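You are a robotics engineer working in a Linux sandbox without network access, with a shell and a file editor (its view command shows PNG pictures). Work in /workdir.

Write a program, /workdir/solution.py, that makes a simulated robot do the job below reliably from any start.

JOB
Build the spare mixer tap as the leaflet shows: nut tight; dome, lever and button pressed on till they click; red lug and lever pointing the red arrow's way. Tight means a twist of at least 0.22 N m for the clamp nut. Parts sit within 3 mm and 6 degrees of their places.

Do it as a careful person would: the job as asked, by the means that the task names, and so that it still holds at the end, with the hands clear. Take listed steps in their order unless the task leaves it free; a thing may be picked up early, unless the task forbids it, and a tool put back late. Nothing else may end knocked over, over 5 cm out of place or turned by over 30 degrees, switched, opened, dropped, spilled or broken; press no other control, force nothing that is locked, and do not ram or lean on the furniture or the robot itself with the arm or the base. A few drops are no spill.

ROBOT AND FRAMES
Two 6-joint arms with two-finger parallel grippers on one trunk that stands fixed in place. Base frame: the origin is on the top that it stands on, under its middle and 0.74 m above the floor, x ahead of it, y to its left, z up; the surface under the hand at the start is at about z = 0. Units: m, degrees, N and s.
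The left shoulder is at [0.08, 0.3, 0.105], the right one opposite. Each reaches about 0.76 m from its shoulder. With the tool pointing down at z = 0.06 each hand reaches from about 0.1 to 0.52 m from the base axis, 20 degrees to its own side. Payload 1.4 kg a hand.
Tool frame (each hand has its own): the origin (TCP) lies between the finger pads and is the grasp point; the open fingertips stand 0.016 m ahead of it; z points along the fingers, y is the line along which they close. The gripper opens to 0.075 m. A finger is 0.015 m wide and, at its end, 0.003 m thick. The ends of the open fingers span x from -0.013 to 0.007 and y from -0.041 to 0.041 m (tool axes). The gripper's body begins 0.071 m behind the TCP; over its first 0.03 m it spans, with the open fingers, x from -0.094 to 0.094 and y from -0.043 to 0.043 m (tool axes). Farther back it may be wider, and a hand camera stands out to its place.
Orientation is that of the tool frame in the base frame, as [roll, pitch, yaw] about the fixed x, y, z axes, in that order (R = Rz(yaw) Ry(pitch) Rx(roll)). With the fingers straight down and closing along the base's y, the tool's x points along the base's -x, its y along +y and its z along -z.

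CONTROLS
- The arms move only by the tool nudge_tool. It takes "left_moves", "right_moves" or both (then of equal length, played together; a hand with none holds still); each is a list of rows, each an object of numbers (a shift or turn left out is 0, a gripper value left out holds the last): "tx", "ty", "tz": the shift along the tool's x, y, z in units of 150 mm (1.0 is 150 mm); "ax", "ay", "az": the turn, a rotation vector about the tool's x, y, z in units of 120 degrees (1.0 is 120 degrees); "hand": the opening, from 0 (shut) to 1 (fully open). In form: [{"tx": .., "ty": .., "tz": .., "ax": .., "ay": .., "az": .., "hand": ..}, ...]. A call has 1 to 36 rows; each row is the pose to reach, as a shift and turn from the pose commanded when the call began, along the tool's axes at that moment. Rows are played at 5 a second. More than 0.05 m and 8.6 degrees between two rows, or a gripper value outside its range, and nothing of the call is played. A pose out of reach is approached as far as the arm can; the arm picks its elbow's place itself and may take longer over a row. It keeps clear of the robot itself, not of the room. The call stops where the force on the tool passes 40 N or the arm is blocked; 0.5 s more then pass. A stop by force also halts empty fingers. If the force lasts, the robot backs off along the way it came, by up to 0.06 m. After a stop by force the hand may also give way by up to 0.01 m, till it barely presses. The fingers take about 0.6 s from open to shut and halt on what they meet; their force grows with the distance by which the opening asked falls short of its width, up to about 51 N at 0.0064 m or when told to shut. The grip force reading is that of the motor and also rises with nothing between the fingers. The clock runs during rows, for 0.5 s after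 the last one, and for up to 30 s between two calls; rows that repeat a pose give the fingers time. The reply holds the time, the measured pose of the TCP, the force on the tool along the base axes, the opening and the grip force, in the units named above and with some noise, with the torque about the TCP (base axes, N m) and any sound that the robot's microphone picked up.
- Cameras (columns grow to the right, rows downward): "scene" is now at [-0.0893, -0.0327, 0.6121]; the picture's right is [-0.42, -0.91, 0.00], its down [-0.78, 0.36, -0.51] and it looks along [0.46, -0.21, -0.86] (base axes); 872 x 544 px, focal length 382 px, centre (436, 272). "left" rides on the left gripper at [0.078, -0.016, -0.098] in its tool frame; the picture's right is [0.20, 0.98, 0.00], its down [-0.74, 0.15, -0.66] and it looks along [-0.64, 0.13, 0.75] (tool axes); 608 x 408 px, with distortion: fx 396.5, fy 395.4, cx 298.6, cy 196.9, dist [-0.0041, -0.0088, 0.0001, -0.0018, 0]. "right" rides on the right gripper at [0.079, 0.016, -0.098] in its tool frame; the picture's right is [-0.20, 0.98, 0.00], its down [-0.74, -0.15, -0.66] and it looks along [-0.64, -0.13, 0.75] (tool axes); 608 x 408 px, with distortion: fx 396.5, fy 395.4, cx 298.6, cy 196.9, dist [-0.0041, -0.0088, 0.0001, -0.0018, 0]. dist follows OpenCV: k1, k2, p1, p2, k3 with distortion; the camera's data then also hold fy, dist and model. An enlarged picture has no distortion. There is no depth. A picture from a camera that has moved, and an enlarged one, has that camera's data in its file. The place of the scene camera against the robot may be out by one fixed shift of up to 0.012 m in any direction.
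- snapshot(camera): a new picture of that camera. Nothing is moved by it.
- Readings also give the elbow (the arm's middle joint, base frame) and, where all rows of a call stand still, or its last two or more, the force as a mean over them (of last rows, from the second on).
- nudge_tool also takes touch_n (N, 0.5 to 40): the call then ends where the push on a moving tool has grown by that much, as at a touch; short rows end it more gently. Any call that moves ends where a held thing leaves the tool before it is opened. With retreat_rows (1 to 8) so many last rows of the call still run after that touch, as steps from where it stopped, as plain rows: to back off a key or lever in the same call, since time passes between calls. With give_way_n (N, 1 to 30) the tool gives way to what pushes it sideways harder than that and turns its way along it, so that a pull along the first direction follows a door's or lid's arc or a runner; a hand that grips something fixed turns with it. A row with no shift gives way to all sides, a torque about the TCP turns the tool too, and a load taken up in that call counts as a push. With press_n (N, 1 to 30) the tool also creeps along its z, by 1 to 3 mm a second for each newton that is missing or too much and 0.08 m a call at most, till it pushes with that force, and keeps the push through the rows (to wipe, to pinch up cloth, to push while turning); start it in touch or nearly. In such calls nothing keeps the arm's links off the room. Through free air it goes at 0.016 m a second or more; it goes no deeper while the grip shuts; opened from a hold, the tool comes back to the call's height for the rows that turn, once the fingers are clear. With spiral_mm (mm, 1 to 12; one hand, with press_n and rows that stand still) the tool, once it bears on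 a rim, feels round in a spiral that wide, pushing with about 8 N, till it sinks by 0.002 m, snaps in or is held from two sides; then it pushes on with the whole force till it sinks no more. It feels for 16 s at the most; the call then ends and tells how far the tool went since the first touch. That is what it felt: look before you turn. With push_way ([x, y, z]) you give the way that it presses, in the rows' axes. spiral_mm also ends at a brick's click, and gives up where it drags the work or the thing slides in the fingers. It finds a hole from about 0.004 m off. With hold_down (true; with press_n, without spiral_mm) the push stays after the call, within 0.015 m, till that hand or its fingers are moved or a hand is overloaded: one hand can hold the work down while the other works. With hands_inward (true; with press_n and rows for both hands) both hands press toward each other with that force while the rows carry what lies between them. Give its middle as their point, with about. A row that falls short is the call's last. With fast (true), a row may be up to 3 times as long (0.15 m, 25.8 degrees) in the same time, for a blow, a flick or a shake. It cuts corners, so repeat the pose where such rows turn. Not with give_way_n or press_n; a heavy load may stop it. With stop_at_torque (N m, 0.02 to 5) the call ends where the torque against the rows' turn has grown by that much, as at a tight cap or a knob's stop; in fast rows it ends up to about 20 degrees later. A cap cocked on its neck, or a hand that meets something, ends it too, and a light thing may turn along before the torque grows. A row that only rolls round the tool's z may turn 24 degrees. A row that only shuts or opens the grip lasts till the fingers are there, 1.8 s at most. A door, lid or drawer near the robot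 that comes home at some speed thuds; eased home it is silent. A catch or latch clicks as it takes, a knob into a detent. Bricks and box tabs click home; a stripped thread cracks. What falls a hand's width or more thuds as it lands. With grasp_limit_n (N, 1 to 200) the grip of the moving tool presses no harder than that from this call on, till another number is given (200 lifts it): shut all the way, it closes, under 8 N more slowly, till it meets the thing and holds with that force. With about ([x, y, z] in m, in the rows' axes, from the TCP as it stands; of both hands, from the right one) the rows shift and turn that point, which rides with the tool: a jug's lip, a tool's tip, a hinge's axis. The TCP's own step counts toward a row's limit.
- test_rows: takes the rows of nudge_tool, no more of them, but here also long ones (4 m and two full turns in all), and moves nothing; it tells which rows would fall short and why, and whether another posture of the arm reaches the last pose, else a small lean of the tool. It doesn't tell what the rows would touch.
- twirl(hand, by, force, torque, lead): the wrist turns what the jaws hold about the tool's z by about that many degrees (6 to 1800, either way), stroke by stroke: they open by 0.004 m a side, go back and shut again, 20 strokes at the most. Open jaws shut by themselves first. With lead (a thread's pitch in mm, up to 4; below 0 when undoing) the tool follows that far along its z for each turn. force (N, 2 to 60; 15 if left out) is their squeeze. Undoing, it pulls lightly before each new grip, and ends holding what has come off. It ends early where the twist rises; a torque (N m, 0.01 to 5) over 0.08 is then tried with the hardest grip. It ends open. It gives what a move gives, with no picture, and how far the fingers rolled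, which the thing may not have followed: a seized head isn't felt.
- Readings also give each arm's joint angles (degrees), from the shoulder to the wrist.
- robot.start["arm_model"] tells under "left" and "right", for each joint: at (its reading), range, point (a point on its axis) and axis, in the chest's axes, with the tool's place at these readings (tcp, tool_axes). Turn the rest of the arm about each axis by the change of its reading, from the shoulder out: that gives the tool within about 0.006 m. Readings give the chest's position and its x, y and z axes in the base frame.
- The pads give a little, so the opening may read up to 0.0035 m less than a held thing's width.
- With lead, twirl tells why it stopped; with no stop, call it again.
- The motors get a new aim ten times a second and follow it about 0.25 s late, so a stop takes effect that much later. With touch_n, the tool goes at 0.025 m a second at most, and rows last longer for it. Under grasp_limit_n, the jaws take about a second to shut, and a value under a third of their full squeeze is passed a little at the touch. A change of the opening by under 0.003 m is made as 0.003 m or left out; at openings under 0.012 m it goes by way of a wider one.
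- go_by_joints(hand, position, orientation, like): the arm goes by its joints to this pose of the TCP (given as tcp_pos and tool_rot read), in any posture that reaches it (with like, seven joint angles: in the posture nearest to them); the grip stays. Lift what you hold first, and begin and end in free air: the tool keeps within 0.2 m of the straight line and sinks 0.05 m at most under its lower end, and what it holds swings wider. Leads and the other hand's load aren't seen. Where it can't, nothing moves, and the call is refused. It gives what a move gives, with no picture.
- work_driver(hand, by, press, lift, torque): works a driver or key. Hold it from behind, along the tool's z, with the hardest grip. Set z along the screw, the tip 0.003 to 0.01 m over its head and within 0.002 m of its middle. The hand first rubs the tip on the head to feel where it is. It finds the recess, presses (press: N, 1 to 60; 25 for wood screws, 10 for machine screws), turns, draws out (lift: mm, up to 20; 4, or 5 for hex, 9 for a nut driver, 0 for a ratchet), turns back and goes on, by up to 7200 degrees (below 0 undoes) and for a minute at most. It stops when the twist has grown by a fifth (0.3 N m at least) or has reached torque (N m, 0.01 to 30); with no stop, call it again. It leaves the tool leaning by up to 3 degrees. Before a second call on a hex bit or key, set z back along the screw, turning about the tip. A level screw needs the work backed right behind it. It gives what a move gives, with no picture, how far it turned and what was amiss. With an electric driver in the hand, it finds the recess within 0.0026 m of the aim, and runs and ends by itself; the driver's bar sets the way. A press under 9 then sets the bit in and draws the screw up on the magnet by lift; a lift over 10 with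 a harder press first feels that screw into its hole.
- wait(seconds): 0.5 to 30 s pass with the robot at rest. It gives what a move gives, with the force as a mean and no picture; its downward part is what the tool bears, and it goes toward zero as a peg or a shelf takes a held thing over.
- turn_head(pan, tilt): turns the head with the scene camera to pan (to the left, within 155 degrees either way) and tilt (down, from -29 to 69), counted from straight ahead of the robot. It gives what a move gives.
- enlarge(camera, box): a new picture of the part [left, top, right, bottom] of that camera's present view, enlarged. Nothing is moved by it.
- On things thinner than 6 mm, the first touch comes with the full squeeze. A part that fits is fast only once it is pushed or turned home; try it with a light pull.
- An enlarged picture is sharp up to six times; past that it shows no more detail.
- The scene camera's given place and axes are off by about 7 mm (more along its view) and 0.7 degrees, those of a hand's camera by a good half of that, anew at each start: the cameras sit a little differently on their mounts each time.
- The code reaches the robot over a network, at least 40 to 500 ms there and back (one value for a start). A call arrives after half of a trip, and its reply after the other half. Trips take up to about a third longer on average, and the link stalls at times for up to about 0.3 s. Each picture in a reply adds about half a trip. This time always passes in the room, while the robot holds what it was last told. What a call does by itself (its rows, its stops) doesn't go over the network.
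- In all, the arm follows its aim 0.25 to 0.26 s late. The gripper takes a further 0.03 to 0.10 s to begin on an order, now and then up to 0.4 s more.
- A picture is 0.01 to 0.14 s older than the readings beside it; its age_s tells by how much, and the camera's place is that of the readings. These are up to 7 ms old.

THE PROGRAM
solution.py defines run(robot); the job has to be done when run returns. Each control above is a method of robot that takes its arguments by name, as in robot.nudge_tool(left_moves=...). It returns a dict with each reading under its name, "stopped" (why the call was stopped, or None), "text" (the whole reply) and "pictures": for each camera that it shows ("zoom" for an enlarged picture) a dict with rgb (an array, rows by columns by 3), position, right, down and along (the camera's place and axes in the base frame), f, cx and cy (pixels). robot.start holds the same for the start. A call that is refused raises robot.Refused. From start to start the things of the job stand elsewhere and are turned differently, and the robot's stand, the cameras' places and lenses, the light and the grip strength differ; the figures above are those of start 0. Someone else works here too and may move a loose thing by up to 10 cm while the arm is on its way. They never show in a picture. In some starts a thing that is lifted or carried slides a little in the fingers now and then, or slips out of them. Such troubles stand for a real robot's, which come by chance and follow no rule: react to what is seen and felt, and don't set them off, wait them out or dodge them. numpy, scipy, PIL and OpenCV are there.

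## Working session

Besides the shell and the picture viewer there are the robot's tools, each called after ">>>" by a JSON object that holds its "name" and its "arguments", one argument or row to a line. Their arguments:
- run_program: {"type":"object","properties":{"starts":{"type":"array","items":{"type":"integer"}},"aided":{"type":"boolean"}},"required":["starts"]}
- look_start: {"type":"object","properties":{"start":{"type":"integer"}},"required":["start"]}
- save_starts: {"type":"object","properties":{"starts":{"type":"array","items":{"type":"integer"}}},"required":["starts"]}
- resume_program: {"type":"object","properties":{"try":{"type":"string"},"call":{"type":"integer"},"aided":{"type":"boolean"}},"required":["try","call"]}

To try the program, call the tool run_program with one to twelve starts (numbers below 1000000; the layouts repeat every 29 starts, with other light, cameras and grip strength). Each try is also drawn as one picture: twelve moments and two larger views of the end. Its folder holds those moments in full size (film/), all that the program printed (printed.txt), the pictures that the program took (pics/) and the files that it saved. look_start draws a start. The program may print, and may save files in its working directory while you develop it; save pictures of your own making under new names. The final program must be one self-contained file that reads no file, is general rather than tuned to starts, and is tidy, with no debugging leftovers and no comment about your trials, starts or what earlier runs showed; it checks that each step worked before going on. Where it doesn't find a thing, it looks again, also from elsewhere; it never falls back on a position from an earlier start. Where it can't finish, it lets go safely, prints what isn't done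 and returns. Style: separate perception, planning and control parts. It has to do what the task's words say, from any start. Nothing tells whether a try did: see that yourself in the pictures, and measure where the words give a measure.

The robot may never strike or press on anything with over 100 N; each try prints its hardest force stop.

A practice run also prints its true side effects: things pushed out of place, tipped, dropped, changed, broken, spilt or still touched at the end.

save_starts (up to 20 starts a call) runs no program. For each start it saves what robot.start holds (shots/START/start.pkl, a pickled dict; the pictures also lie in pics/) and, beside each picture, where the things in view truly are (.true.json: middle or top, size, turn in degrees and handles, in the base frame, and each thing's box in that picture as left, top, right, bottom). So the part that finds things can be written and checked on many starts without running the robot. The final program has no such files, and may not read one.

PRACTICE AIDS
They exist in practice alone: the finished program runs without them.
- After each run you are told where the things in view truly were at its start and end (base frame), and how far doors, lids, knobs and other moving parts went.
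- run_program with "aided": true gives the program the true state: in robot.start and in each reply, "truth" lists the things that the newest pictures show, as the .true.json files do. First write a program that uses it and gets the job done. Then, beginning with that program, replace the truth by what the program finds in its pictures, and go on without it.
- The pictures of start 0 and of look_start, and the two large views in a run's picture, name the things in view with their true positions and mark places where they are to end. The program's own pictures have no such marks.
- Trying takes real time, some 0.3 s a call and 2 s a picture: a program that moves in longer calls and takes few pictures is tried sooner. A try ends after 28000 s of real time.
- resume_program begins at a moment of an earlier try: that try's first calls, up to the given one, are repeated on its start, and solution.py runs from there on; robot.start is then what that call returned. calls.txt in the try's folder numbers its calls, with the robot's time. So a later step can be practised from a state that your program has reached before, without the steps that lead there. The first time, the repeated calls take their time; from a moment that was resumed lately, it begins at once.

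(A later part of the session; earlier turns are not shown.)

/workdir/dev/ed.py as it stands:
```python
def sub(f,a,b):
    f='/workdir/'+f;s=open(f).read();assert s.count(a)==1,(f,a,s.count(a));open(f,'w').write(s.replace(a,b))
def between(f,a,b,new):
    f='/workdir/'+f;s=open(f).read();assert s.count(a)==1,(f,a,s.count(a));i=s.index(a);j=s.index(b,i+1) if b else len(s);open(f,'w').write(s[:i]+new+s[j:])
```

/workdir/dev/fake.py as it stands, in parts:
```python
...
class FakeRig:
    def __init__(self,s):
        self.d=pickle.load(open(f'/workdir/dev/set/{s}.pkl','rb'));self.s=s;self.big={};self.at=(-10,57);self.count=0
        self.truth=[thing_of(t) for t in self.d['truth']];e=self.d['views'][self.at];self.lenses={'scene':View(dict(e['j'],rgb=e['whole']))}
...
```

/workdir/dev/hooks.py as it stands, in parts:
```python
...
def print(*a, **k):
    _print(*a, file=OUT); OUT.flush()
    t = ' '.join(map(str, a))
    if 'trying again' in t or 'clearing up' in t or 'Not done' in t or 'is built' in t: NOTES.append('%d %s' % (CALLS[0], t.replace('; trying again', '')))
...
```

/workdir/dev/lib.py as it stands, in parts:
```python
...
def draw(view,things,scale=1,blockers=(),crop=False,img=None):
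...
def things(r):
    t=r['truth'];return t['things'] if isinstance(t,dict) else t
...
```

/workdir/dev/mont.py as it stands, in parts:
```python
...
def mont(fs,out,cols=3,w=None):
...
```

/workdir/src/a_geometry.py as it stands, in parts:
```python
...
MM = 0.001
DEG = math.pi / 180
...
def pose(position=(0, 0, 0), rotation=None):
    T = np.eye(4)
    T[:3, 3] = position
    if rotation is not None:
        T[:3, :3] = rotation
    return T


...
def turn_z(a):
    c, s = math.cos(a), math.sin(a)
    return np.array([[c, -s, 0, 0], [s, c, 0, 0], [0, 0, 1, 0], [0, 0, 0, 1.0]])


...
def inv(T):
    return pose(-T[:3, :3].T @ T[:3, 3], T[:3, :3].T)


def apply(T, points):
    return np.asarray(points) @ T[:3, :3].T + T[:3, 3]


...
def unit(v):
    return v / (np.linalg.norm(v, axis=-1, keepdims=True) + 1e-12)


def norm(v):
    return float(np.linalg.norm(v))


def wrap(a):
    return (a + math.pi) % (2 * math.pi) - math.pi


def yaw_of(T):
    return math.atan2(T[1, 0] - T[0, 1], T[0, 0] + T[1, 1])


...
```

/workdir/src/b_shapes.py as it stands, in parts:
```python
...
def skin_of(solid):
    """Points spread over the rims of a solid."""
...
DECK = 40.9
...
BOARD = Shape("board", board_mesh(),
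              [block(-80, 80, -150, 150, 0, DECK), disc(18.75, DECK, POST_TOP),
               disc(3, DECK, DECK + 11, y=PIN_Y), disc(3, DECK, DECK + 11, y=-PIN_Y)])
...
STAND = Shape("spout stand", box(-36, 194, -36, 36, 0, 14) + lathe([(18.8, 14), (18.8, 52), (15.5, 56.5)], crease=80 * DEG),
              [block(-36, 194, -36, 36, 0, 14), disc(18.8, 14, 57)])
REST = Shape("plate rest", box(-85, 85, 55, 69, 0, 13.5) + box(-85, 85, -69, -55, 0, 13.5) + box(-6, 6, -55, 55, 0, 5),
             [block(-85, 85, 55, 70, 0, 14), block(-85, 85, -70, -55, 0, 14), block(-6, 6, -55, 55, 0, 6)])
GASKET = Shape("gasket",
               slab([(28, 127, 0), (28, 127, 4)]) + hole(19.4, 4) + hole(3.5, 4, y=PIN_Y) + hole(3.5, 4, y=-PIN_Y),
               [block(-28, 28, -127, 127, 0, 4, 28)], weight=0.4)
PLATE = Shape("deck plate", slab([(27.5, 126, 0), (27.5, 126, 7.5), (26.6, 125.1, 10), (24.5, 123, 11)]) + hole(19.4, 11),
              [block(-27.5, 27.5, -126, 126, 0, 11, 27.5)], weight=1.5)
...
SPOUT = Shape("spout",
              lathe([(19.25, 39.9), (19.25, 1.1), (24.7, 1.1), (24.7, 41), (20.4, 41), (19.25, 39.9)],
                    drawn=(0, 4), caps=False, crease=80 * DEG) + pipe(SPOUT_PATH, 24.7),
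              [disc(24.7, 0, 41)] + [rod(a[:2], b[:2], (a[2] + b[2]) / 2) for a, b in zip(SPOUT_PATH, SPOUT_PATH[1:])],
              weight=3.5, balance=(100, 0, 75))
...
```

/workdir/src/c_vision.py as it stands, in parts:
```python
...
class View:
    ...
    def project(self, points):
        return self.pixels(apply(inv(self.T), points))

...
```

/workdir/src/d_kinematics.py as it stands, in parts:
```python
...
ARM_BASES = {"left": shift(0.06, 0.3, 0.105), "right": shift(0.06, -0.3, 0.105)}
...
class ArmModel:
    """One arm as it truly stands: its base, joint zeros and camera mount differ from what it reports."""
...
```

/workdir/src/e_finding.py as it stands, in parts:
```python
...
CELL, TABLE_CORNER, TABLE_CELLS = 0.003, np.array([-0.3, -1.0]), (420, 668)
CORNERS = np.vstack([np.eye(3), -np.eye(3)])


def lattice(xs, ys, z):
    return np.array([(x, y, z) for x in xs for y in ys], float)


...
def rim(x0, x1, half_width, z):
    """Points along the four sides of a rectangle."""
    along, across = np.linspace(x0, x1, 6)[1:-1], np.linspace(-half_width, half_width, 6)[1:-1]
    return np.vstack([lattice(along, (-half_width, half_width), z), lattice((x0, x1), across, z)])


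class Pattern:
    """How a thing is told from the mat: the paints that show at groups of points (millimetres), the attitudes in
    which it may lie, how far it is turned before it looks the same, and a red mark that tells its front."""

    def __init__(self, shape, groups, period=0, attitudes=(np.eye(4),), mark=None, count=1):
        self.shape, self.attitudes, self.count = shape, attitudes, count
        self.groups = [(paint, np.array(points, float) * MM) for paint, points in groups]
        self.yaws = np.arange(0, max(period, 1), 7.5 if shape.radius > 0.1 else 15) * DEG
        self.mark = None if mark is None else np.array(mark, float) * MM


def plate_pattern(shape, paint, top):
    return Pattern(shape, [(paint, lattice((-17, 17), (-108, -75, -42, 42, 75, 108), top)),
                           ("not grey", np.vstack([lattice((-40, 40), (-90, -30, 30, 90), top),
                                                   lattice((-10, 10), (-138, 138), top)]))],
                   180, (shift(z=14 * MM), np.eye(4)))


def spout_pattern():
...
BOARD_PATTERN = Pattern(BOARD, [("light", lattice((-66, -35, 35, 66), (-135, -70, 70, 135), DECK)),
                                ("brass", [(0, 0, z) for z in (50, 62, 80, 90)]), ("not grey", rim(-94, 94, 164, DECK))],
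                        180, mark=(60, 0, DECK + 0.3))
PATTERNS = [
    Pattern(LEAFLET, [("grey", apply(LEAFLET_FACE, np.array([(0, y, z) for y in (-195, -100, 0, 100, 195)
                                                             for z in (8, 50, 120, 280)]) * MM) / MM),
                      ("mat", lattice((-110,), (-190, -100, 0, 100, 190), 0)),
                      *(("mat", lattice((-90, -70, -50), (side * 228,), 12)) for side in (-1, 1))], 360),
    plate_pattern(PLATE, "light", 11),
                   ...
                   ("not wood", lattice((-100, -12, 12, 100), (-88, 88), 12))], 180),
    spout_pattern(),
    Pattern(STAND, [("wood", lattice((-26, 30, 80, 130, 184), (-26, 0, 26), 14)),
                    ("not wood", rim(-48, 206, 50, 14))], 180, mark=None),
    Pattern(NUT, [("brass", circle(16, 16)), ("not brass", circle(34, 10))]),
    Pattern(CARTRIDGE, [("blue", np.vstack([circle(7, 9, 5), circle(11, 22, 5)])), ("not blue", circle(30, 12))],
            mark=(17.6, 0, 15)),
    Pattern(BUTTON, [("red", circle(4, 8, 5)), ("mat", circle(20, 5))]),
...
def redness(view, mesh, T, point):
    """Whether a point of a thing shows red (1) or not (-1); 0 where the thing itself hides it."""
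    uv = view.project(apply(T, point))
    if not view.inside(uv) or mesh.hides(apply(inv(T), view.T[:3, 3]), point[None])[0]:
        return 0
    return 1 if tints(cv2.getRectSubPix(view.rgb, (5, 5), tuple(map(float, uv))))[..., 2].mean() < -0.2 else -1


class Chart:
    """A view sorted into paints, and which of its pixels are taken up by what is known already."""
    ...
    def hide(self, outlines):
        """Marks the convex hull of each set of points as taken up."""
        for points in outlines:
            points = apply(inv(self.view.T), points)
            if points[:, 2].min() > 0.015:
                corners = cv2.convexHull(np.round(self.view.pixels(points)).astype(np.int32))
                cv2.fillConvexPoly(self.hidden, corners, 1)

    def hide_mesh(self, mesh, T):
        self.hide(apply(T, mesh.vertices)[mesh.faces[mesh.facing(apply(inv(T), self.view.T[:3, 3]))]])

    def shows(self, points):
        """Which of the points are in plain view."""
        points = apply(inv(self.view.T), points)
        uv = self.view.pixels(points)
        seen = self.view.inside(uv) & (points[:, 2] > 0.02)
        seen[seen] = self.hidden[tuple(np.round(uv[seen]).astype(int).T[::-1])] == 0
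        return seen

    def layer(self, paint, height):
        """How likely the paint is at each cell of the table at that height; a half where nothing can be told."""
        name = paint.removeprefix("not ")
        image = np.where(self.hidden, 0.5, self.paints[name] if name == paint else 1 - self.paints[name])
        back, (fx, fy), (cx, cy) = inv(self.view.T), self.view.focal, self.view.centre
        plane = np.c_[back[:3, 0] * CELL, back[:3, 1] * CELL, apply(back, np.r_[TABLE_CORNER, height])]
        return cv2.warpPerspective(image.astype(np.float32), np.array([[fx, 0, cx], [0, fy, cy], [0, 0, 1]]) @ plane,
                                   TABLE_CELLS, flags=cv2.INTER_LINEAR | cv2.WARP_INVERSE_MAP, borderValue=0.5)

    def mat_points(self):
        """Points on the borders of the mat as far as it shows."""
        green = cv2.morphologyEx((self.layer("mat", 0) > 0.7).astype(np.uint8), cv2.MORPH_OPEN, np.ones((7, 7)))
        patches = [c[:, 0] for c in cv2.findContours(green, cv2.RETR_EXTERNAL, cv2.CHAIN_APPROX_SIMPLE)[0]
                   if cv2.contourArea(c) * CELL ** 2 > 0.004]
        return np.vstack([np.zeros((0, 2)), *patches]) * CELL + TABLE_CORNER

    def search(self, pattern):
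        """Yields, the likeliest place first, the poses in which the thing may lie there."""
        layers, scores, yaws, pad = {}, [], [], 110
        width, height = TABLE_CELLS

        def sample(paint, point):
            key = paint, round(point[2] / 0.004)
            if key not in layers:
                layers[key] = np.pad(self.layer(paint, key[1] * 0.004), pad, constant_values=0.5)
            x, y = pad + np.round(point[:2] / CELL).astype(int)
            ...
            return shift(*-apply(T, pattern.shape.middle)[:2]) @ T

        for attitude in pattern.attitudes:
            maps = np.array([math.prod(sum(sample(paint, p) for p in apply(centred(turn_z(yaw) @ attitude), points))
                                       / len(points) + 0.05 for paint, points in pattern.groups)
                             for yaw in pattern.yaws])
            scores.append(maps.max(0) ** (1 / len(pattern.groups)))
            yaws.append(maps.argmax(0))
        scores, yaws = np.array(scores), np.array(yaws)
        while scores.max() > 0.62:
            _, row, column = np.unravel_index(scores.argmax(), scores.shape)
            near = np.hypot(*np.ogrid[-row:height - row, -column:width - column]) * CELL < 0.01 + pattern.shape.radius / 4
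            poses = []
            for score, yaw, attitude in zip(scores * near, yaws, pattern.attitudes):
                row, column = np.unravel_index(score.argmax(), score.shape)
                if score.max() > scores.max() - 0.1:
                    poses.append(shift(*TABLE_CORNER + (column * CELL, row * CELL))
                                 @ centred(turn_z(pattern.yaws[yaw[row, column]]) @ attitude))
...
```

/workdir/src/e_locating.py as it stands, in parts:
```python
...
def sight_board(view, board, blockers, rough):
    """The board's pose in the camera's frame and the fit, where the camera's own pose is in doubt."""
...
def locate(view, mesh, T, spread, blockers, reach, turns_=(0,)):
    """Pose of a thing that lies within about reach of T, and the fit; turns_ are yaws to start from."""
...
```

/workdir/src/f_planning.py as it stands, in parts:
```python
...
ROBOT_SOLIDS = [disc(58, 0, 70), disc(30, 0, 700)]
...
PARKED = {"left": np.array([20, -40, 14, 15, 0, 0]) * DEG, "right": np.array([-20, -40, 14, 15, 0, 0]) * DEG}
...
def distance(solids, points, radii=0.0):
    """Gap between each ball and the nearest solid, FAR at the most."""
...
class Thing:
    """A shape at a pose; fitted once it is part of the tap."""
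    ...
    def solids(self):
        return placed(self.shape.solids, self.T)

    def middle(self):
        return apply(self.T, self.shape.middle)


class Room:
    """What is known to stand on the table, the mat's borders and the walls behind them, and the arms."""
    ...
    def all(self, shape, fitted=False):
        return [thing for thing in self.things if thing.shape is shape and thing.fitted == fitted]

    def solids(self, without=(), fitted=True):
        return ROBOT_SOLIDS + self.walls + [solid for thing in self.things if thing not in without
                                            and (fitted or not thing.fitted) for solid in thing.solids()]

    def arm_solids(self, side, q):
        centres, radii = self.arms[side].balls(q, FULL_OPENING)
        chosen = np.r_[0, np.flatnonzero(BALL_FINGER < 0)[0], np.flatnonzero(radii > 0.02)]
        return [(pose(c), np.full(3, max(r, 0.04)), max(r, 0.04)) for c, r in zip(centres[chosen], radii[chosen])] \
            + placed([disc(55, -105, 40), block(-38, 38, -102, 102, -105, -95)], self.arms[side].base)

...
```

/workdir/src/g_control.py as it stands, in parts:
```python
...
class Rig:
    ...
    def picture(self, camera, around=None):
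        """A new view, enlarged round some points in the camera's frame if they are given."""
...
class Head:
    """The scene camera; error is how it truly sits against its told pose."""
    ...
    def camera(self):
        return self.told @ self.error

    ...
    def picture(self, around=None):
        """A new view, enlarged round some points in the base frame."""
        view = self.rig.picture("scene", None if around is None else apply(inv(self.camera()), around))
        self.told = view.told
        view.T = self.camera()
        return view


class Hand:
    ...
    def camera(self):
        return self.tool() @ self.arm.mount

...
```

```bash
cd /workdir; cat > dev/p.py <<'E'
from ed import *
f='src/e_finding.py'
between(f,'class Pattern:','def plate_pattern','''class Pattern:
    """How a thing is told from the mat: the paints that show at groups of points (millimetres), the degrees of
    yaw over which they differ, and the attitudes in which it may lie. Its edges, or a red mark, then have to
    tell between as many yaws as it has fronts."""

    def __init__(self, shape, groups, period=1, attitudes=(np.eye(4),), fronts=1, mark=None, count=1):
        self.shape, self.attitudes, self.count, self.round = shape, attitudes, count, period == fronts == 1
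        self.groups = [(paint, np.array(points, float) * MM) for paint, points in groups]
        self.yaws = np.arange(0, period, 7.5 if shape.radius > 0.1 else 15) * DEG
        self.fronts = [pose(shape.middle) @ turn_z(k * 2 * math.pi / fronts) @ pose(-shape.middle) for k in range(fronts)]
        self.mark = None if mark is None else np.array(mark, float) * MM


''')
sub(f,'180, mark=(60, 0, DECK + 0.3))','180, fronts=2, mark=(60, 0, DECK + 0.3))')
sub(f,'''    spout_pattern(),
    Pattern(STAND, [("wood", lattice((-26, 30, 80, 130, 184), (-26, 0, 26), 14)),
                    ("not wood", rim(-48, 206, 50, 14))], 180, mark=None),
''','''    Pattern(STAND, [("wood", lattice((-26, 30, 80, 130, 184), (-26, 0, 26), 14)),
                    ("not wood", rim(-48, 206, 50, 14))], 180, fronts=2),
    spout_pattern(),
''')
sub(f,'            mark=(17.6, 0, 15)),','            fronts=12, mark=(17.6, 0, 15)),')
sub(f,'''    def mat_points(self):''','''    def match(self, pattern, T):
        """How well the paints suit the thing at this pose: about 1 if they do, a half where nothing can be told."""
        means = []
        for paint, points in pattern.groups:
            points = apply(T, points)
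            seen = self.shows(points)
            uv = np.round(self.view.project(points[seen])).astype(int)
            means.append((self.image(paint)[uv[:, 1], uv[:, 0]].sum() + 0.5 * (~seen).sum()) / len(points) + 0.05)
        return math.prod(means) ** (1 / len(means))

    def mat_points(self):''')
between(f,'    def layer(self','        back, (fx','''    def image(self, paint):
        """How likely a paint is at each pixel; a half where nothing can be told."""
        name = paint.removeprefix("not ")
        return np.where(self.hidden, 0.5, self.paints[name] if name == paint else 1 - self.paints[name]).astype(np.float32)

    def layer(self, paint, height):
        """The same for each cell of the table, at that height."""
''')
sub(f,'cv2.warpPerspective(image.astype(np.float32), np','cv2.warpPerspective(self.image(paint), np')
open('/workdir/'+f,'a').write('''

def identify(view, pattern, poses, blockers):
    """The best of these poses for a thing after fitting it to the edges of a close view, and the fit."""
    shape, found = pattern.shape, []
    reach, tilt = min(0.02, 0.006 + shape.radius / 12), 0.12 if shape is SPOUT else 1e-4
    spread = [reach / 2, reach / 2, tilt / 20 + 1e-4, tilt, tilt, 1e-4 if pattern.round else 0.01 / shape.radius]
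    for T in poses:
        for front in pattern.fronts:
            T_fit, fit = locate(view, shape.mesh, T @ front, spread, blockers, reach)
            red = 0 if pattern.mark is None else redness(view, shape.mesh, T_fit, pattern.mark)
            found.append((fit.count * fit.support * 1.3 ** red, T_fit, fit))
    return max(found, key=lambda entry: entry[0])[1:]


def resting(view, shape, T, supports):
    """The pose T moved along the line of sight till the thing just touches the table or one of the solids."""
    ray = unit(T[:3, 3] - view.T[:3, 3])
    for _ in range(4):
        points = apply(T, shape.mesh.vertices)
        T = pose(ray * min(points[:, 2].min(), distance(supports, points).min()) / -ray[2]) @ T
    return T


def mat_borders(points):
    """The rectangle round points of the mat, as four (outward x, outward y, minus distance from the origin)."""
    corners = cv2.boxPoints(cv2.minAreaRect(points.astype(np.float32))).astype(float)
    outward = unit((corners + np.roll(corners, 1, axis=0)) / 2 - corners.mean(0))
    return np.c_[outward, -(outward * corners).sum(1)]
''')
sub('src/h_skills.py','CORNERS = np.vstack([np.eye(3), -np.eye(3)])\n','')
E
(cd dev; python p.py)
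cat > dev/det1.py <<'E'
from fake import *
def robot_outlines(room,qs):
    return [skin_of(s) for s in ROBOT_SOLIDS+[x for side in qs for x in room.arm_solids(side,qs[side])]]
ims=[]
for s in map(int,sys.argv[1:]):
    t0=time.time();rig=FakeRig(s);h=Head(rig);room=Room();room.arms={k:ArmModel(k,np.eye(4)) for k in ARM_BASES}
    v=h.picture();ch=Chart(v);ch.hide(robot_outlines(room,PARKED));out=[]
    for pat in [BOARD_PATTERN]+PATTERNS:
        n=0
        for k,(poses,sc) in enumerate(ch.search(pat)):
            z=h.picture(np.vstack([apply(T,pat.shape.skin)+w*.015 for T in poses for w in CORNERS]))
            T,fit=identify(z,pat,poses,[(t.shape.mesh,inv(z.T)@t.T) for t in room.things])
            ok=fit.support>.5
            if pat.shape is BOARD and ok:
                room.board=Thing(BOARD,T);seen,f2=sight_board(z,room.board,[],False);h.error=inv(z.told)@T@inv(seen);v.T=h.camera()
                G=[t for t in rig.truth if t.shape is BOARD][0].T@inv(T);ch.hidden*=0;ch.hide(robot_outlines(room,PARKED))
            if pat.shape is SPOUT and ok:T=resting(z,SPOUT,T,[t.solids()[0] for t in room.all(STAND)])
            tr=min([t for t in rig.truth if t.shape is pat.shape],key=lambda t:norm(t.middle()-apply(G@T,pat.shape.middle)))
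            d=(apply(G@T,pat.shape.middle)-tr.middle())*1e3;dy=wrap(yaw_of(G@T)-yaw_of(tr.T))/DEG
            if pat.round:dy=0
            if pat.shape in(PLATE,GASKET,REST):dy=(dy+90)%180-90
            out.append('%s%s %.2f/%.2f/%.2f%s'%('' if ok else 'X',pat.shape.name[-6:],sc,ch.match(pat,T),fit.support,(' !!%s %.0f'%(d.round(0),dy)) if ok and(norm(d)>5 or abs(dy)>5) else ''))
            if ok:
                room.things.append(Thing(pat.shape,T));n+=1
                if pat.shape not in(STAND,REST):ch.hide_mesh(pat.shape.mesh,T)
            if n==pat.count or k>3:break
        if n<pat.count:out.append('MISSING '+pat.shape.name)
    print(s,'%.1fs'%(time.time()-t0),'; '.join(out));print(mat_borders(ch.mat_points()).round(2).tolist())
    im=draw(v,[(t.shape.mesh,inv(v.T)@t.T) for t in room.things]);im[ch.hidden>0]//=2;ims.append(im)
mont(ims,'/tmp/m.png',3,660)
E
cd dev; python det1.py 0 1 2 3 4 5 6 7 8 9 10 11
```

```text
0 5.3s board 0.98/0.94/0.57; eaflet 0.95/0.93/0.66;  plate 1.00/1.00/0.94; gasket 0.97/0.95/0.89; e rest 0.93/0.96/0.85;  stand 0.98/0.98/0.72; spout 0.83/0.71/0.51 !![6. 3. 0.] 5; mp nut 1.02/1.02/0.86; tridge 0.96/0.90/0.72; button 1.03/1.03/0.97; Xlever 0.84/0.82/0.11; Xlever 0.82/0.71/0.17; Xlever 0.82/0.82/0.16; Xlever 0.82/0.80/0.17; Xlever 0.81/0.81/0.16; MISSING lever; dome 0.86/0.38/0.80; Xg ring 0.69/0.68/0.20; Xg ring 0.68/0.65/0.14; Xg ring 0.68/0.56/0.07; Xg ring 0.68/0.67/0.08; Xg ring 0.68/0.56/0.07; MISSING bearing ring
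[[-0.0, 1.0, -0.44], [-1.0, -0.0, -0.07], [0.0, -1.0, -0.8], [1.0, 0.0, -0.72]]
1 4.4s board 1.02/1.02/0.51; eaflet 1.01/0.92/0.60;  plate 0.94/0.88/0.75 !![  9.  14. -14.] -0; gasket 0.98/0.95/0.91; e rest 0.92/0.89/0.63;  stand 0.95/0.97/0.74; spout 0.94/0.84/0.82; mp nut 1.04/1.04/0.62; tridge 0.87/0.82/0.77; button 1.03/1.03/0.92; lever 1.00/1.00/0.77; dome 0.92/0.86/0.53; g ring 1.01/1.01/0.56; g ring 1.00/1.01/0.55
[[-0.01, 1.0, -0.72], [-1.0, -0.01, -0.08], [0.01, -1.0, -0.41], [1.0, 0.01, -0.71]]
2 6.8s Xboard 0.99/1.00/0.47; Xboard 0.76/0.73/0.16; Xboard 0.64/0.63/0.35; Xboard 0.64/0.58/0.15; Xboard 0.63/0.62/0.19; MISSING board; Xeaflet 0.95/0.82/0.15; Xeaflet 0.95/0.41/0.29; Xeaflet 0.93/0.89/0.14; Xeaflet 0.91/0.82/0.04; Xeaflet 0.91/0.78/0.15; MISSING leaflet; X plate 0.91/0.69/0.22;  plate 0.86/0.82/0.72 !![ 27.  10. -14.] -0; gasket 0.97/0.94/0.68 !![16. -4. -0.] -0; Xe rest 0.88/0.88/0.47; Xe rest 0.86/0.85/0.31; Xe rest 0.86/0.84/0.28; Xe rest 0.85/0.82/0.21; Xe rest 0.84/0.83/0.32; MISSING plate rest; X stand 0.84/0.82/0.44; X stand 0.78/0.74/0.15; X stand 0.75/0.70/0.23; X stand 0.75/0.73/0.22; X stand 0.74/0.61/0.12; MISSING spout stand; Xspout 0.88/0.71/0.20; Xspout 0.86/0.78/0.13; Xspout 0.85/0.63/0.18; Xspout 0.84/0.73/0.15; Xspout 0.84/0.53/0.14; MISSING spout; Xmp nut 1.04/1.04/0.47; Xmp nut 0.92/0.92/0.29; Xmp nut 0.91/0.86/0.29; Xmp nut 0.87/0.89/0.25; Xmp nut 0.85/0.84/0.40; MISSING clamp nut; tridge 0.98/0.94/0.72 !![13. -7. -0.] -2; button 1.03/1.03/0.92 !![ 14. -12.  -0.] 0; Xlever 1.00/0.98/0.27; lever 1.00/0.99/0.72 !![  6. -10.  -0.] -1; dome 0.91/0.89/0.56 !![ 13. -17.  -0.] 0; Xg ring 1.00/1.01/0.47; Xg ring 0.99/0.96/0.45; Xg ring 0.81/0.75/0.29; Xg ring 0.77/0.72/0.33; Xg ring 0.69/0.62/0.05; MISSING bearing ring
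[[-0.01, 1.0, -0.71], [-1.0, -0.01, -0.08], [0.01, -1.0, -0.44], [1.0, 0.01, -0.74]]
3 5.1s board 1.02/1.02/0.58; eaflet 1.02/0.91/0.58;  plate 1.02/1.00/0.73 !![ 13.  13. -14.] -1; gasket 0.99/0.96/0.86; e rest 0.91/0.88/0.60;  stand 0.94/0.86/0.86; Xspout 0.85/0.78/0.18; spout 0.84/0.75/0.84; mp nut 1.04/1.04/0.84; tridge 0.97/0.86/0.80; button 1.03/1.03/0.96; lever 1.01/1.01/0.79; dome 0.95/0.96/0.69; g ring 1.01/1.02/0.55; g ring 1.00/1.01/0.65
[[-1.0, 0.01, -0.07], [-0.01, -1.0, -0.5], [1.0, -0.01, -0.72], [0.01, 1.0, -0.71]]
4 5.9s Xboard 1.02/1.01/0.41; Xboard 0.74/0.60/0.11; Xboard 0.63/0.62/0.07; Xboard 0.62/0.58/0.09; MISSING board; Xeaflet 0.97/0.90/0.23; Xeaflet 0.96/0.78/0.09; Xeaflet 0.96/0.85/0.13; Xeaflet 0.96/0.83/0.14; Xeaflet 0.96/0.94/0.09; MISSING leaflet;  plate 1.01/1.01/0.66 !![17.  9.  0.] -0; Xgasket 0.97/0.98/0.24; Xgasket 0.78/0.74/0.14; Xgasket 0.77/0.74/0.22; Xgasket 0.76/0.72/0.17; Xgasket 0.75/0.70/0.17; MISSING gasket; Xe rest 0.91/0.90/0.39; Xe rest 0.88/0.85/0.16; Xe rest 0.87/0.87/0.16; Xe rest 0.86/0.86/0.17; Xe rest 0.86/0.75/0.13; MISSING plate rest;  stand 0.95/0.86/0.58 !![ 14. -14.  -0.] -1; spout 0.95/0.89/0.50 !![ 18. -24.   3.] -95; Xmp nut 1.01/0.98/0.40; Xmp nut 0.94/0.93/0.35; Xmp nut 0.93/0.93/0.21; Xmp nut 0.89/0.92/0.25; Xmp nut 0.80/0.82/0.28; MISSING clamp nut; tridge 0.95/0.85/0.58 !![ 7. -3. -0.] 0; button 1.03/1.03/0.89 !![ 11. -14.  -0.] 0; lever 1.00/1.00/0.56 !![  3. -12.  -0.] -1; Xdome 0.94/0.90/0.17; Xdome 0.92/0.89/0.22; Xdome 0.87/0.78/0.12; Xdome 0.86/0.89/0.18; Xdome 0.84/0.81/0.11; MISSING dome; Xg ring 0.99/1.01/0.39; Xg ring 0.96/0.94/0.38; Xg ring 0.72/0.68/0.30; Xg ring 0.68/0.55/0.10; Xg ring 0.68/0.50/0.11; MISSING bearing ring
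[[-1.0, 0.01, -0.08], [-0.01, -1.0, -0.48], [1.0, -0.01, -0.75], [0.01, 1.0, -0.8]]
5 7.5s Xboard 1.02/1.00/0.50; Xboard 0.64/0.62/0.26; Xboard 0.64/0.46/0.10; Xboard 0.63/0.60/0.17; Xboard 0.63/0.58/0.17; MISSING board; Xeaflet 0.98/0.87/0.27; Xeaflet 0.97/0.88/0.18; Xeaflet 0.96/0.88/0.12; Xeaflet 0.96/0.90/0.08; Xeaflet 0.96/0.95/0.15; MISSING leaflet; X plate 0.88/0.81/0.28; X plate 0.85/0.72/0.21; X plate 0.85/0.68/0.14; X plate 0.84/0.78/0.18; X plate 0.84/0.65/0.10; MISSING deck plate; Xgasket 0.96/0.96/0.29; Xgasket 0.80/0.78/0.29; Xgasket 0.77/0.75/0.14; Xgasket 0.75/0.68/0.19; Xgasket 0.74/0.67/0.12; MISSING gasket; Xe rest 0.86/0.87/0.22; Xe rest 0.85/0.85/0.29; Xe rest 0.85/0.84/0.14; Xe rest 0.85/0.80/0.28; Xe rest 0.84/0.84/0.27; MISSING plate rest;  stand 0.97/0.85/0.59 !![  5. -16.  -0.] 0; Xspout 0.91/0.33/0.25; Xspout 0.89/0.82/0.29; Xspout 0.89/0.77/0.19; Xspout 0.87/0.57/0.25; Xspout 0.87/0.76/0.17; MISSING spout; mp nut 1.04/1.04/0.52 !![ -4. -15.  -0.] 0; tridge 0.93/0.83/0.78 !![-3. -9. -0.] -2; button 1.03/1.03/0.67 !![-5. -2. -0.] 0; Xlever 1.00/1.00/0.39; Xlever 0.96/0.91/0.20; Xlever 0.95/0.78/0.20; Xlever 0.95/0.80/0.21; Xlever 0.94/0.91/0.16; MISSING lever; Xdome 0.93/0.91/0.18; Xdome 0.92/0.93/0.10; Xdome 0.91/0.84/0.07; Xdome 0.87/0.81/0.08; Xdome 0.85/0.83/0.09; MISSING dome; Xg ring 0.97/0.99/0.36; Xg ring 0.89/0.91/0.41; Xg ring 0.83/0.68/0.28; Xg ring 0.74/0.65/0.11; Xg ring 0.73/0.73/0.09; MISSING bearing ring
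[[-1.0, 0.01, -0.09], [-0.01, -1.0, -0.42], [1.0, -0.01, -0.73], [0.01, 1.0, -0.78]]
6 5.9s board 1.02/1.01/0.51; eaflet 1.00/0.94/0.55;  plate 1.00/1.01/0.82; Xgasket 0.97/0.87/0.27; Xgasket 0.79/0.73/0.19; Xgasket 0.77/0.65/0.11; Xgasket 0.75/0.76/0.41; Xgasket 0.75/0.69/0.25; MISSING gasket; e rest 0.91/0.93/0.52;  stand 0.93/0.88/0.64; Xspout 0.86/0.84/0.17; Xspout 0.85/0.82/0.21; Xspout 0.85/0.79/0.20; Xspout 0.83/0.74/0.16; Xspout 0.81/0.75/0.16; MISSING spout; mp nut 1.01/1.03/0.85; tridge 0.95/0.83/0.76; button 1.03/1.03/0.94; Xlever 0.98/0.92/0.15; lever 0.97/0.96/0.72; Xdome 0.93/0.89/0.24; Xdome 0.93/0.89/0.20; Xdome 0.92/0.83/0.13; Xdome 0.90/0.80/0.26; Xdome 0.87/0.82/0.09; MISSING dome; g ring 0.97/0.99/0.68; g ring 0.86/0.86/0.52
[[-0.01, 1.0, -0.42], [-1.0, -0.01, -0.07], [0.01, -1.0, -0.81], [1.0, 0.01, -0.73]]
7 7.1s Xboard 1.01/0.89/0.42; Xboard 0.82/0.50/0.14; Xboard 0.64/0.59/0.33; Xboard 0.63/0.61/0.32; Xboard 0.63/0.61/0.35; MISSING board; Xeaflet 0.95/0.93/0.09; Xeaflet 0.95/0.94/0.12; Xeaflet 0.94/0.77/0.18; Xeaflet 0.94/0.41/0.32; Xeaflet 0.93/0.76/0.30; MISSING leaflet;  plate 0.95/0.93/0.73 !![-0. 21. -0.] -0; Xgasket 0.95/0.94/0.44; Xgasket 0.78/0.75/0.25; Xgasket 0.76/0.75/0.37; Xgasket 0.76/0.69/0.26; Xgasket 0.74/0.70/0.11; MISSING gasket; Xe rest 0.88/0.83/0.27; Xe rest 0.88/0.88/0.35; Xe rest 0.87/0.86/0.27; Xe rest 0.87/0.80/0.29; Xe rest 0.87/0.81/0.32; MISSING plate rest; X stand 0.94/0.90/0.46; X stand 0.80/0.64/0.19; X stand 0.79/0.71/0.23; X stand 0.78/0.75/0.13; X stand 0.77/0.67/0.18; MISSING spout stand; Xspout 0.89/0.85/0.19; Xspout 0.88/0.73/0.20; Xspout 0.87/0.76/0.14; Xspout 0.86/0.53/0.18; Xspout 0.85/0.73/0.19; MISSING spout; mp nut 1.04/1.04/0.53 !![-3.  7. -0.] 0; tridge 0.94/0.93/0.72 !![-11.   5.  -0.] 178; button 1.03/1.03/0.68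 !![-10.  12.  -0.] 0; lever 1.00/1.00/0.72 !![-11.   1.  -0.] -1; Xdome 1.00/0.79/0.43; Xdome 0.94/0.91/0.20; Xdome 0.92/0.91/0.08; Xdome 0.90/0.77/0.10; Xdome 0.89/0.83/0.15; MISSING dome; Xg ring 0.97/0.99/0.44; Xg ring 0.79/0.77/0.27; Xg ring 0.76/0.72/0.28; Xg ring 0.74/0.71/0.34; Xg ring 0.71/0.64/0.08; MISSING bearing ring
[[-1.0, 0.01, -0.08], [-0.01, -1.0, -0.51], [1.0, -0.01, -0.73], [0.01, 1.0, -0.74]]
8 6.0s board 1.01/0.92/0.56; eaflet 1.01/1.01/0.59;  plate 0.97/0.95/0.75 !![  5.  11. -14.] 0; Xgasket 0.99/0.96/0.31; Xgasket 0.82/0.68/0.19; Xgasket 0.79/0.76/0.14; Xgasket 0.79/0.76/0.22; Xgasket 0.79/0.72/0.27; MISSING gasket; Xe rest 0.92/0.91/0.47; Xe rest 0.86/0.84/0.32; Xe rest 0.85/0.78/0.10; Xe rest 0.83/0.82/0.26; Xe rest 0.82/0.72/0.06; MISSING plate rest;  stand 1.00/1.01/0.77; Xspout 0.89/0.77/0.21; Xspout 0.89/0.62/0.26; spout 0.83/0.71/0.80; mp nut 1.01/0.99/0.74; tridge 0.98/0.88/0.71; button 1.03/1.03/0.98; lever 1.00/1.00/0.78; Xdome 0.93/0.90/0.18; Xdome 0.90/0.83/0.09; Xdome 0.88/0.79/0.10; Xdome 0.86/0.86/0.16; Xdome 0.85/0.83/0.08; MISSING dome; g ring 1.00/1.01/0.54; g ring 1.00/1.01/0.55
[[0.0, 1.0, -0.62], [-1.0, 0.0, -0.11], [0.0, -1.0, -0.61], [1.0, 0.0, -0.67]]
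9 5.6s board 0.96/0.93/0.51; eaflet 0.96/0.96/0.57;  plate 1.01/1.01/0.94; gasket 1.00/0.99/0.69; e rest 0.96/0.94/0.86;  stand 1.00/0.96/0.76; Xspout 0.82/0.74/0.14; Xspout 0.81/0.69/0.19; Xspout 0.81/0.73/0.28; Xspout 0.81/0.72/0.06; Xspout 0.81/0.70/0.17; MISSING spout; mp nut 1.02/1.03/0.88; tridge 0.98/0.94/0.76; button 1.02/1.03/0.93; Xlever 0.96/0.88/0.20; Xlever 0.95/0.91/0.23; Xlever 0.94/0.91/0.18; Xlever 0.94/0.82/0.15; Xlever 0.93/0.82/0.19; MISSING lever; Xdome 0.80/0.65/0.16; Xdome 0.79/0.73/0.09; Xdome 0.78/0.72/0.15; Xdome 0.77/0.37/0.38; Xdome 0.77/0.76/0.17; MISSING dome; g ring 1.00/1.01/0.60; g ring 0.96/0.99/0.67
[[-1.0, 0.02, -0.06], [-0.02, -1.0, -0.8], [1.0, -0.02, -0.73], [0.02, 1.0, -0.43]]
10 6.9s Xboard 1.00/1.00/0.35; Xboard 0.70/0.56/0.12; Xboard 0.64/0.58/0.11; Xboard 0.63/0.62/0.08; Xboard 0.63/0.60/0.08; MISSING board; Xeaflet 0.96/0.94/0.08; Xeaflet 0.95/0.40/0.28; eaflet 0.95/0.87/0.53 !![-20.  22.   0.] 1;  plate 0.96/0.91/0.72 !![-26.  19.   0.] 1; Xgasket 0.97/0.93/0.26; Xgasket 0.80/0.87/0.25; Xgasket 0.79/0.70/0.08; Xgasket 0.77/0.70/0.16; Xgasket 0.76/0.70/0.12; MISSING gasket; Xe rest 0.86/0.85/0.46; Xe rest 0.86/0.86/0.13; Xe rest 0.85/0.84/0.25; Xe rest 0.84/0.83/0.27; Xe rest 0.84/0.80/0.22; MISSING plate rest; X stand 0.93/0.87/0.48; X stand 0.79/0.71/0.37; X stand 0.78/0.68/0.14; X stand 0.77/0.75/0.23; X stand 0.77/0.76/0.15; MISSING spout stand; Xspout 0.90/0.79/0.16; spout 0.88/0.77/0.89 !![-15.   4.  -3.] 1; Xmp nut 1.04/1.04/0.40; Xmp nut 0.97/0.98/0.37; Xmp nut 0.89/0.93/0.26; Xmp nut 0.86/0.89/0.35; Xmp nut 0.78/0.89/0.19; MISSING clamp nut; tridge 0.91/0.86/0.62 !![-20.  -3.   0.] 1; button 1.03/1.03/0.92 !![-13.   4.   0.] 0; lever 0.99/0.97/0.77 !![-6.  7.  0.] 1; Xdome 0.93/0.90/0.21; Xdome 0.92/0.85/0.10; Xdome 0.91/0.86/0.11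; dome 0.90/0.75/0.60 !![-9. -4.  0.] 0; Xg ring 0.99/1.02/0.39; Xg ring 0.98/1.01/0.38; Xg ring 0.71/0.71/0.17; Xg ring 0.70/0.64/0.08; Xg ring 0.68/0.56/0.10; MISSING bearing ring
[[0.0, 1.0, -0.75], [-1.0, 0.0, -0.09], [0.0, -1.0, -0.51], [1.0, 0.0, -0.72]]
11 7.5s Xboard 1.02/1.01/0.35; Xboard 0.69/0.57/0.14; Xboard 0.65/0.63/0.19; Xboard 0.65/0.58/0.08; Xboard 0.63/0.59/0.13; MISSING board; eaflet 1.01/1.00/0.55 !![-7. 14.  0.] 1;  plate 1.02/0.98/0.69 !![-14.   8.   0.] 1; Xgasket 1.01/1.01/0.34; Xgasket 0.81/0.78/0.25; Xgasket 0.80/0.75/0.24; Xgasket 0.76/0.69/0.30; gasket 0.76/0.75/0.60 !![-49.  94.   0.] 2; Xe rest 0.92/0.93/0.41; Xe rest 0.89/0.89/0.13; Xe rest 0.87/0.83/0.32; Xe rest 0.86/0.73/0.11; Xe rest 0.85/0.76/0.19; MISSING plate rest; X stand 0.95/0.93/0.28; X stand 0.86/0.84/0.42; X stand 0.80/0.75/0.41;  stand 0.79/0.73/0.57 !![-565.  165.    0.] 3; Xspout 0.89/0.77/0.21; Xspout 0.89/0.41/0.26; Xspout 0.88/0.76/0.23; Xspout 0.88/0.76/0.21; Xspout 0.87/0.78/0.23; MISSING spout; Xmp nut 1.04/1.04/0.50; Xmp nut 0.93/0.84/0.45; Xmp nut 0.90/0.90/0.29; Xmp nut 0.81/0.78/0.29; Xmp nut 0.80/0.75/0.40; MISSING clamp nut; tridge 0.97/0.85/0.78 !![10.  2.  0.] -1; button 1.03/1.03/0.93 !![-4. -4.  0.] 0; lever 1.00/0.99/0.81 !![-3. -5.  0.] -0; Xdome 0.94/0.94/0.22; Xdome 0.94/0.92/0.19; Xdome 0.91/0.89/0.10; Xdome 0.89/0.86/0.05; Xdome 0.88/0.90/0.16; MISSING dome; Xg ring 0.99/1.00/0.45; Xg ring 0.99/1.01/0.46; Xg ring 0.76/0.78/0.39; Xg ring 0.70/0.43/0.21; Xg ring 0.69/0.59/0.14; MISSING bearing ring
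[[-1.0, 0.0, -0.07], [0.0, -1.0, -0.62], [1.0, 0.0, -0.74], [0.0, 1.0, -0.64]]
```

```bash
cd /workdir; cat > dev/p.py <<'E'
from ed import *
f='src/e_finding.py'
between(f,'def identify(','def mat_borders','''def identify(view, pattern, poses, blockers, supports):
    """The best of these poses for a thing after fitting it to the edges of a close view, and the fit."""
    shape, found = pattern.shape, []
    reach, tilt = min(0.02, 0.006 + shape.radius / 12), 0.12 if shape is SPOUT else 0.015
    spread = [reach, reach, 0.008, tilt, tilt, 1e-4 if pattern.round else 0.01 / shape.radius]
    for T in poses:
        for front in pattern.fronts:
            T_fit, fit = locate(view, shape.mesh, T @ front, spread, blockers, reach)
            red = 0 if pattern.mark is None else redness(view, shape.mesh, T_fit, pattern.mark)
            found.append((fit.count * fit.support * 1.3 ** red, T_fit, fit))
    _, T, fit = max(found, key=lambda entry: entry[0])
    if shape is not SPOUT:
        T = pose(T[:3, 3]) @ turn_z(yaw_of(T))
    return resting(view, shape, T, supports), fit


def resting(view, shape, T, supports):
    """The pose T moved along the line of sight till the thing just touches the table or one of the solids."""
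    ray = unit(apply(T, shape.middle) - view.T[:3, 3])
    underside = shape.mesh.vertices if shape is SPOUT else shape.skin
    for _ in range(4):
        points = apply(T, underside)
        T = pose(ray * min(points[:, 2].min(), distance(supports, points).min()) / -ray[2]) @ T
    return T


''')
sub(f,'''    def search(self, pattern):
        """Yields, the likeliest place first, the poses in which the thing may lie there."""''','''    def search(self, pattern, borders):
        """Yields, the likeliest place on the mat first, the poses in which the thing may lie there."""''')
sub(f,'''        scores, yaws = np.array(scores), np.array(yaws)
''','''        cells = np.dstack(np.mgrid[:height, :width][::-1]) * CELL + TABLE_CORNER
        scores, yaws = np.array(scores) * (cells @ borders[:, :2].T + borders[:, 2] < 0).all(2), np.array(yaws)
''')
f='dev/det1.py'
sub(f,'ch.search(pat)','ch.search(pat,mat)')
sub(f,';out=[]',';out=[];mat=mat_borders(ch.mat_points());cands=[]')
sub(f,'for t in room.things])\n            ok','for t in room.things],[t.solids()[0] for t in room.all(STAND)] if pat.shape is SPOUT else [x for t in room.all(REST) for x in t.solids()])\n            cands.append((pat.shape.name[-6:],T,fit.support>.5))\n            ok')
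sub(f,"            if pat.shape is SPOUT and ok:T=resting(z,SPOUT,T,[t.solids()[0] for t in room.all(STAND)])\n","")
sub(f,"out.append('%s%s %.2f/%.2f/%.2f%s'%('' if ok else 'X',pat.shape.name[-6:],sc,ch.match(pat,T),fit.support,","out.append('%s%s %d/%d%s'%('' if ok else 'X',pat.shape.name.split()[-1][:3],sc*100,fit.support*100,")
sub(f,";print(mat_borders(ch.mat_points()).round(2).tolist())","")
sub(f,"ims.append(im)","ims.append(im)\n    for n,T,ok in cands:\n        if not ok:cv2.putText(im,'x'+n,tuple(v.project(T[:3,3]).astype(int).tolist()),0,.5,(255,255,0),1)")
E
(cd dev; python p.py; python det1.py 0 5 6 8 9 11)
```

```text
0 5.1s boa 98/93; lea 95/77 !![-22.   3.  17.] 2; pla 100/93 !![ 10.   5. -14.] -0; gas 96/91 !![  9.   2. -14.] -0; res 93/51; sta 98/74; spo 82/75; nut 102/92; car 92/87; but 103/96; Xlev 82/18; Xlev 82/20; Xlev 81/16; Xlev 81/12; Xlev 81/16; MISSING lever; dom 83/88; Xrin 70/19; Xrin 68/9; Xrin 67/11; Xrin 67/11; Xrin 67/8; MISSING bearing ring
5 6.1s boa 101/92; lea 101/71 !![-25.  -9.  17.] -0; pla 85/91 !![  8.  14. -14.] -1; gas 96/82 !![  8.  12. -14.] -0; res 91/50; sta 100/76; Xspo 91/25; Xspo 89/31; Xspo 85/18; Xspo 83/26; Xspo 82/23; MISSING spout; nut 104/92; car 90/90; but 103/94; lev 99/51; dom 83/82; rin 99/82; rin 95/84
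6 6.0s boa 102/90; lea 100/72 !![-24.   3.  17.] -2; pla 100/94 !![  9.   5. -14.] -0; Xgas 96/30; Xgas 81/25; Xgas 77/13; gas 75/67 !![  9.  98. -14.] -1; Xres 91/44; Xres 87/17; Xres 85/13; Xres 82/12; Xres 82/11; MISSING plate rest; sta 94/63; Xspo 85/22; Xspo 85/15; Xspo 85/15; Xspo 82/20; Xspo 81/17; MISSING spout; nut 96/89; car 95/83; but 103/94; lev 97/82; Xdom 92/23; Xdom 92/22; Xdom 90/26; Xdom 90/12; Xdom 86/7; MISSING dome; rin 97/79; rin 84/63
8 5.3s boa 101/93; lea 101/70 !![-23.  -1.  17.] -0; pla 97/86 !![  5.  11. -14.] -1; gas 97/69 !![  5.   7. -14.] 0; res 92/55; sta 100/77; Xspo 88/22; Xspo 83/24; spo 83/81 !![ 5. -1. -2.] -0; nut 101/83; car 98/83; but 103/97; lev 100/81; dom 86/79; rin 100/78; rin 99/79
9 6.2s boa 96/94; lea 96/80 !![-25.   3.  17.] 2; pla 101/92 !![ 11.   4. -14.] -0; gas 99/68 !![ 10.   2. -14.] 0; res 95/54; sta 99/73; Xspo 82/14; Xspo 81/17; Xspo 81/37; Xspo 81/16; Xspo 80/16; MISSING spout; nut 102/91; car 98/79; but 102/94; Xlev 95/18; Xlev 95/21; Xlev 94/16; Xlev 93/17; Xlev 93/13; MISSING lever; Xdom 79/9; Xdom 78/11; Xdom 76/35; Xdom 75/12; Xdom 73/8; MISSING dome; rin 100/80; rin 96/79
11 5.4s boa 101/91; lea 101/76 !![-25.  -0.  17.] 1; pla 101/94 !![  5.  11. -14.] 1; gas 100/83 !![  7.   9. -14.] 1; res 94/50; sta 98/79; Xspo 88/20; Xspo 84/23; Xspo 83/21; Xspo 82/14; Xspo 81/14; MISSING spout; nut 103/89; car 95/76; but 103/94; lev 100/83; dom 84/80; rin 100/80; rin 99/82
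```

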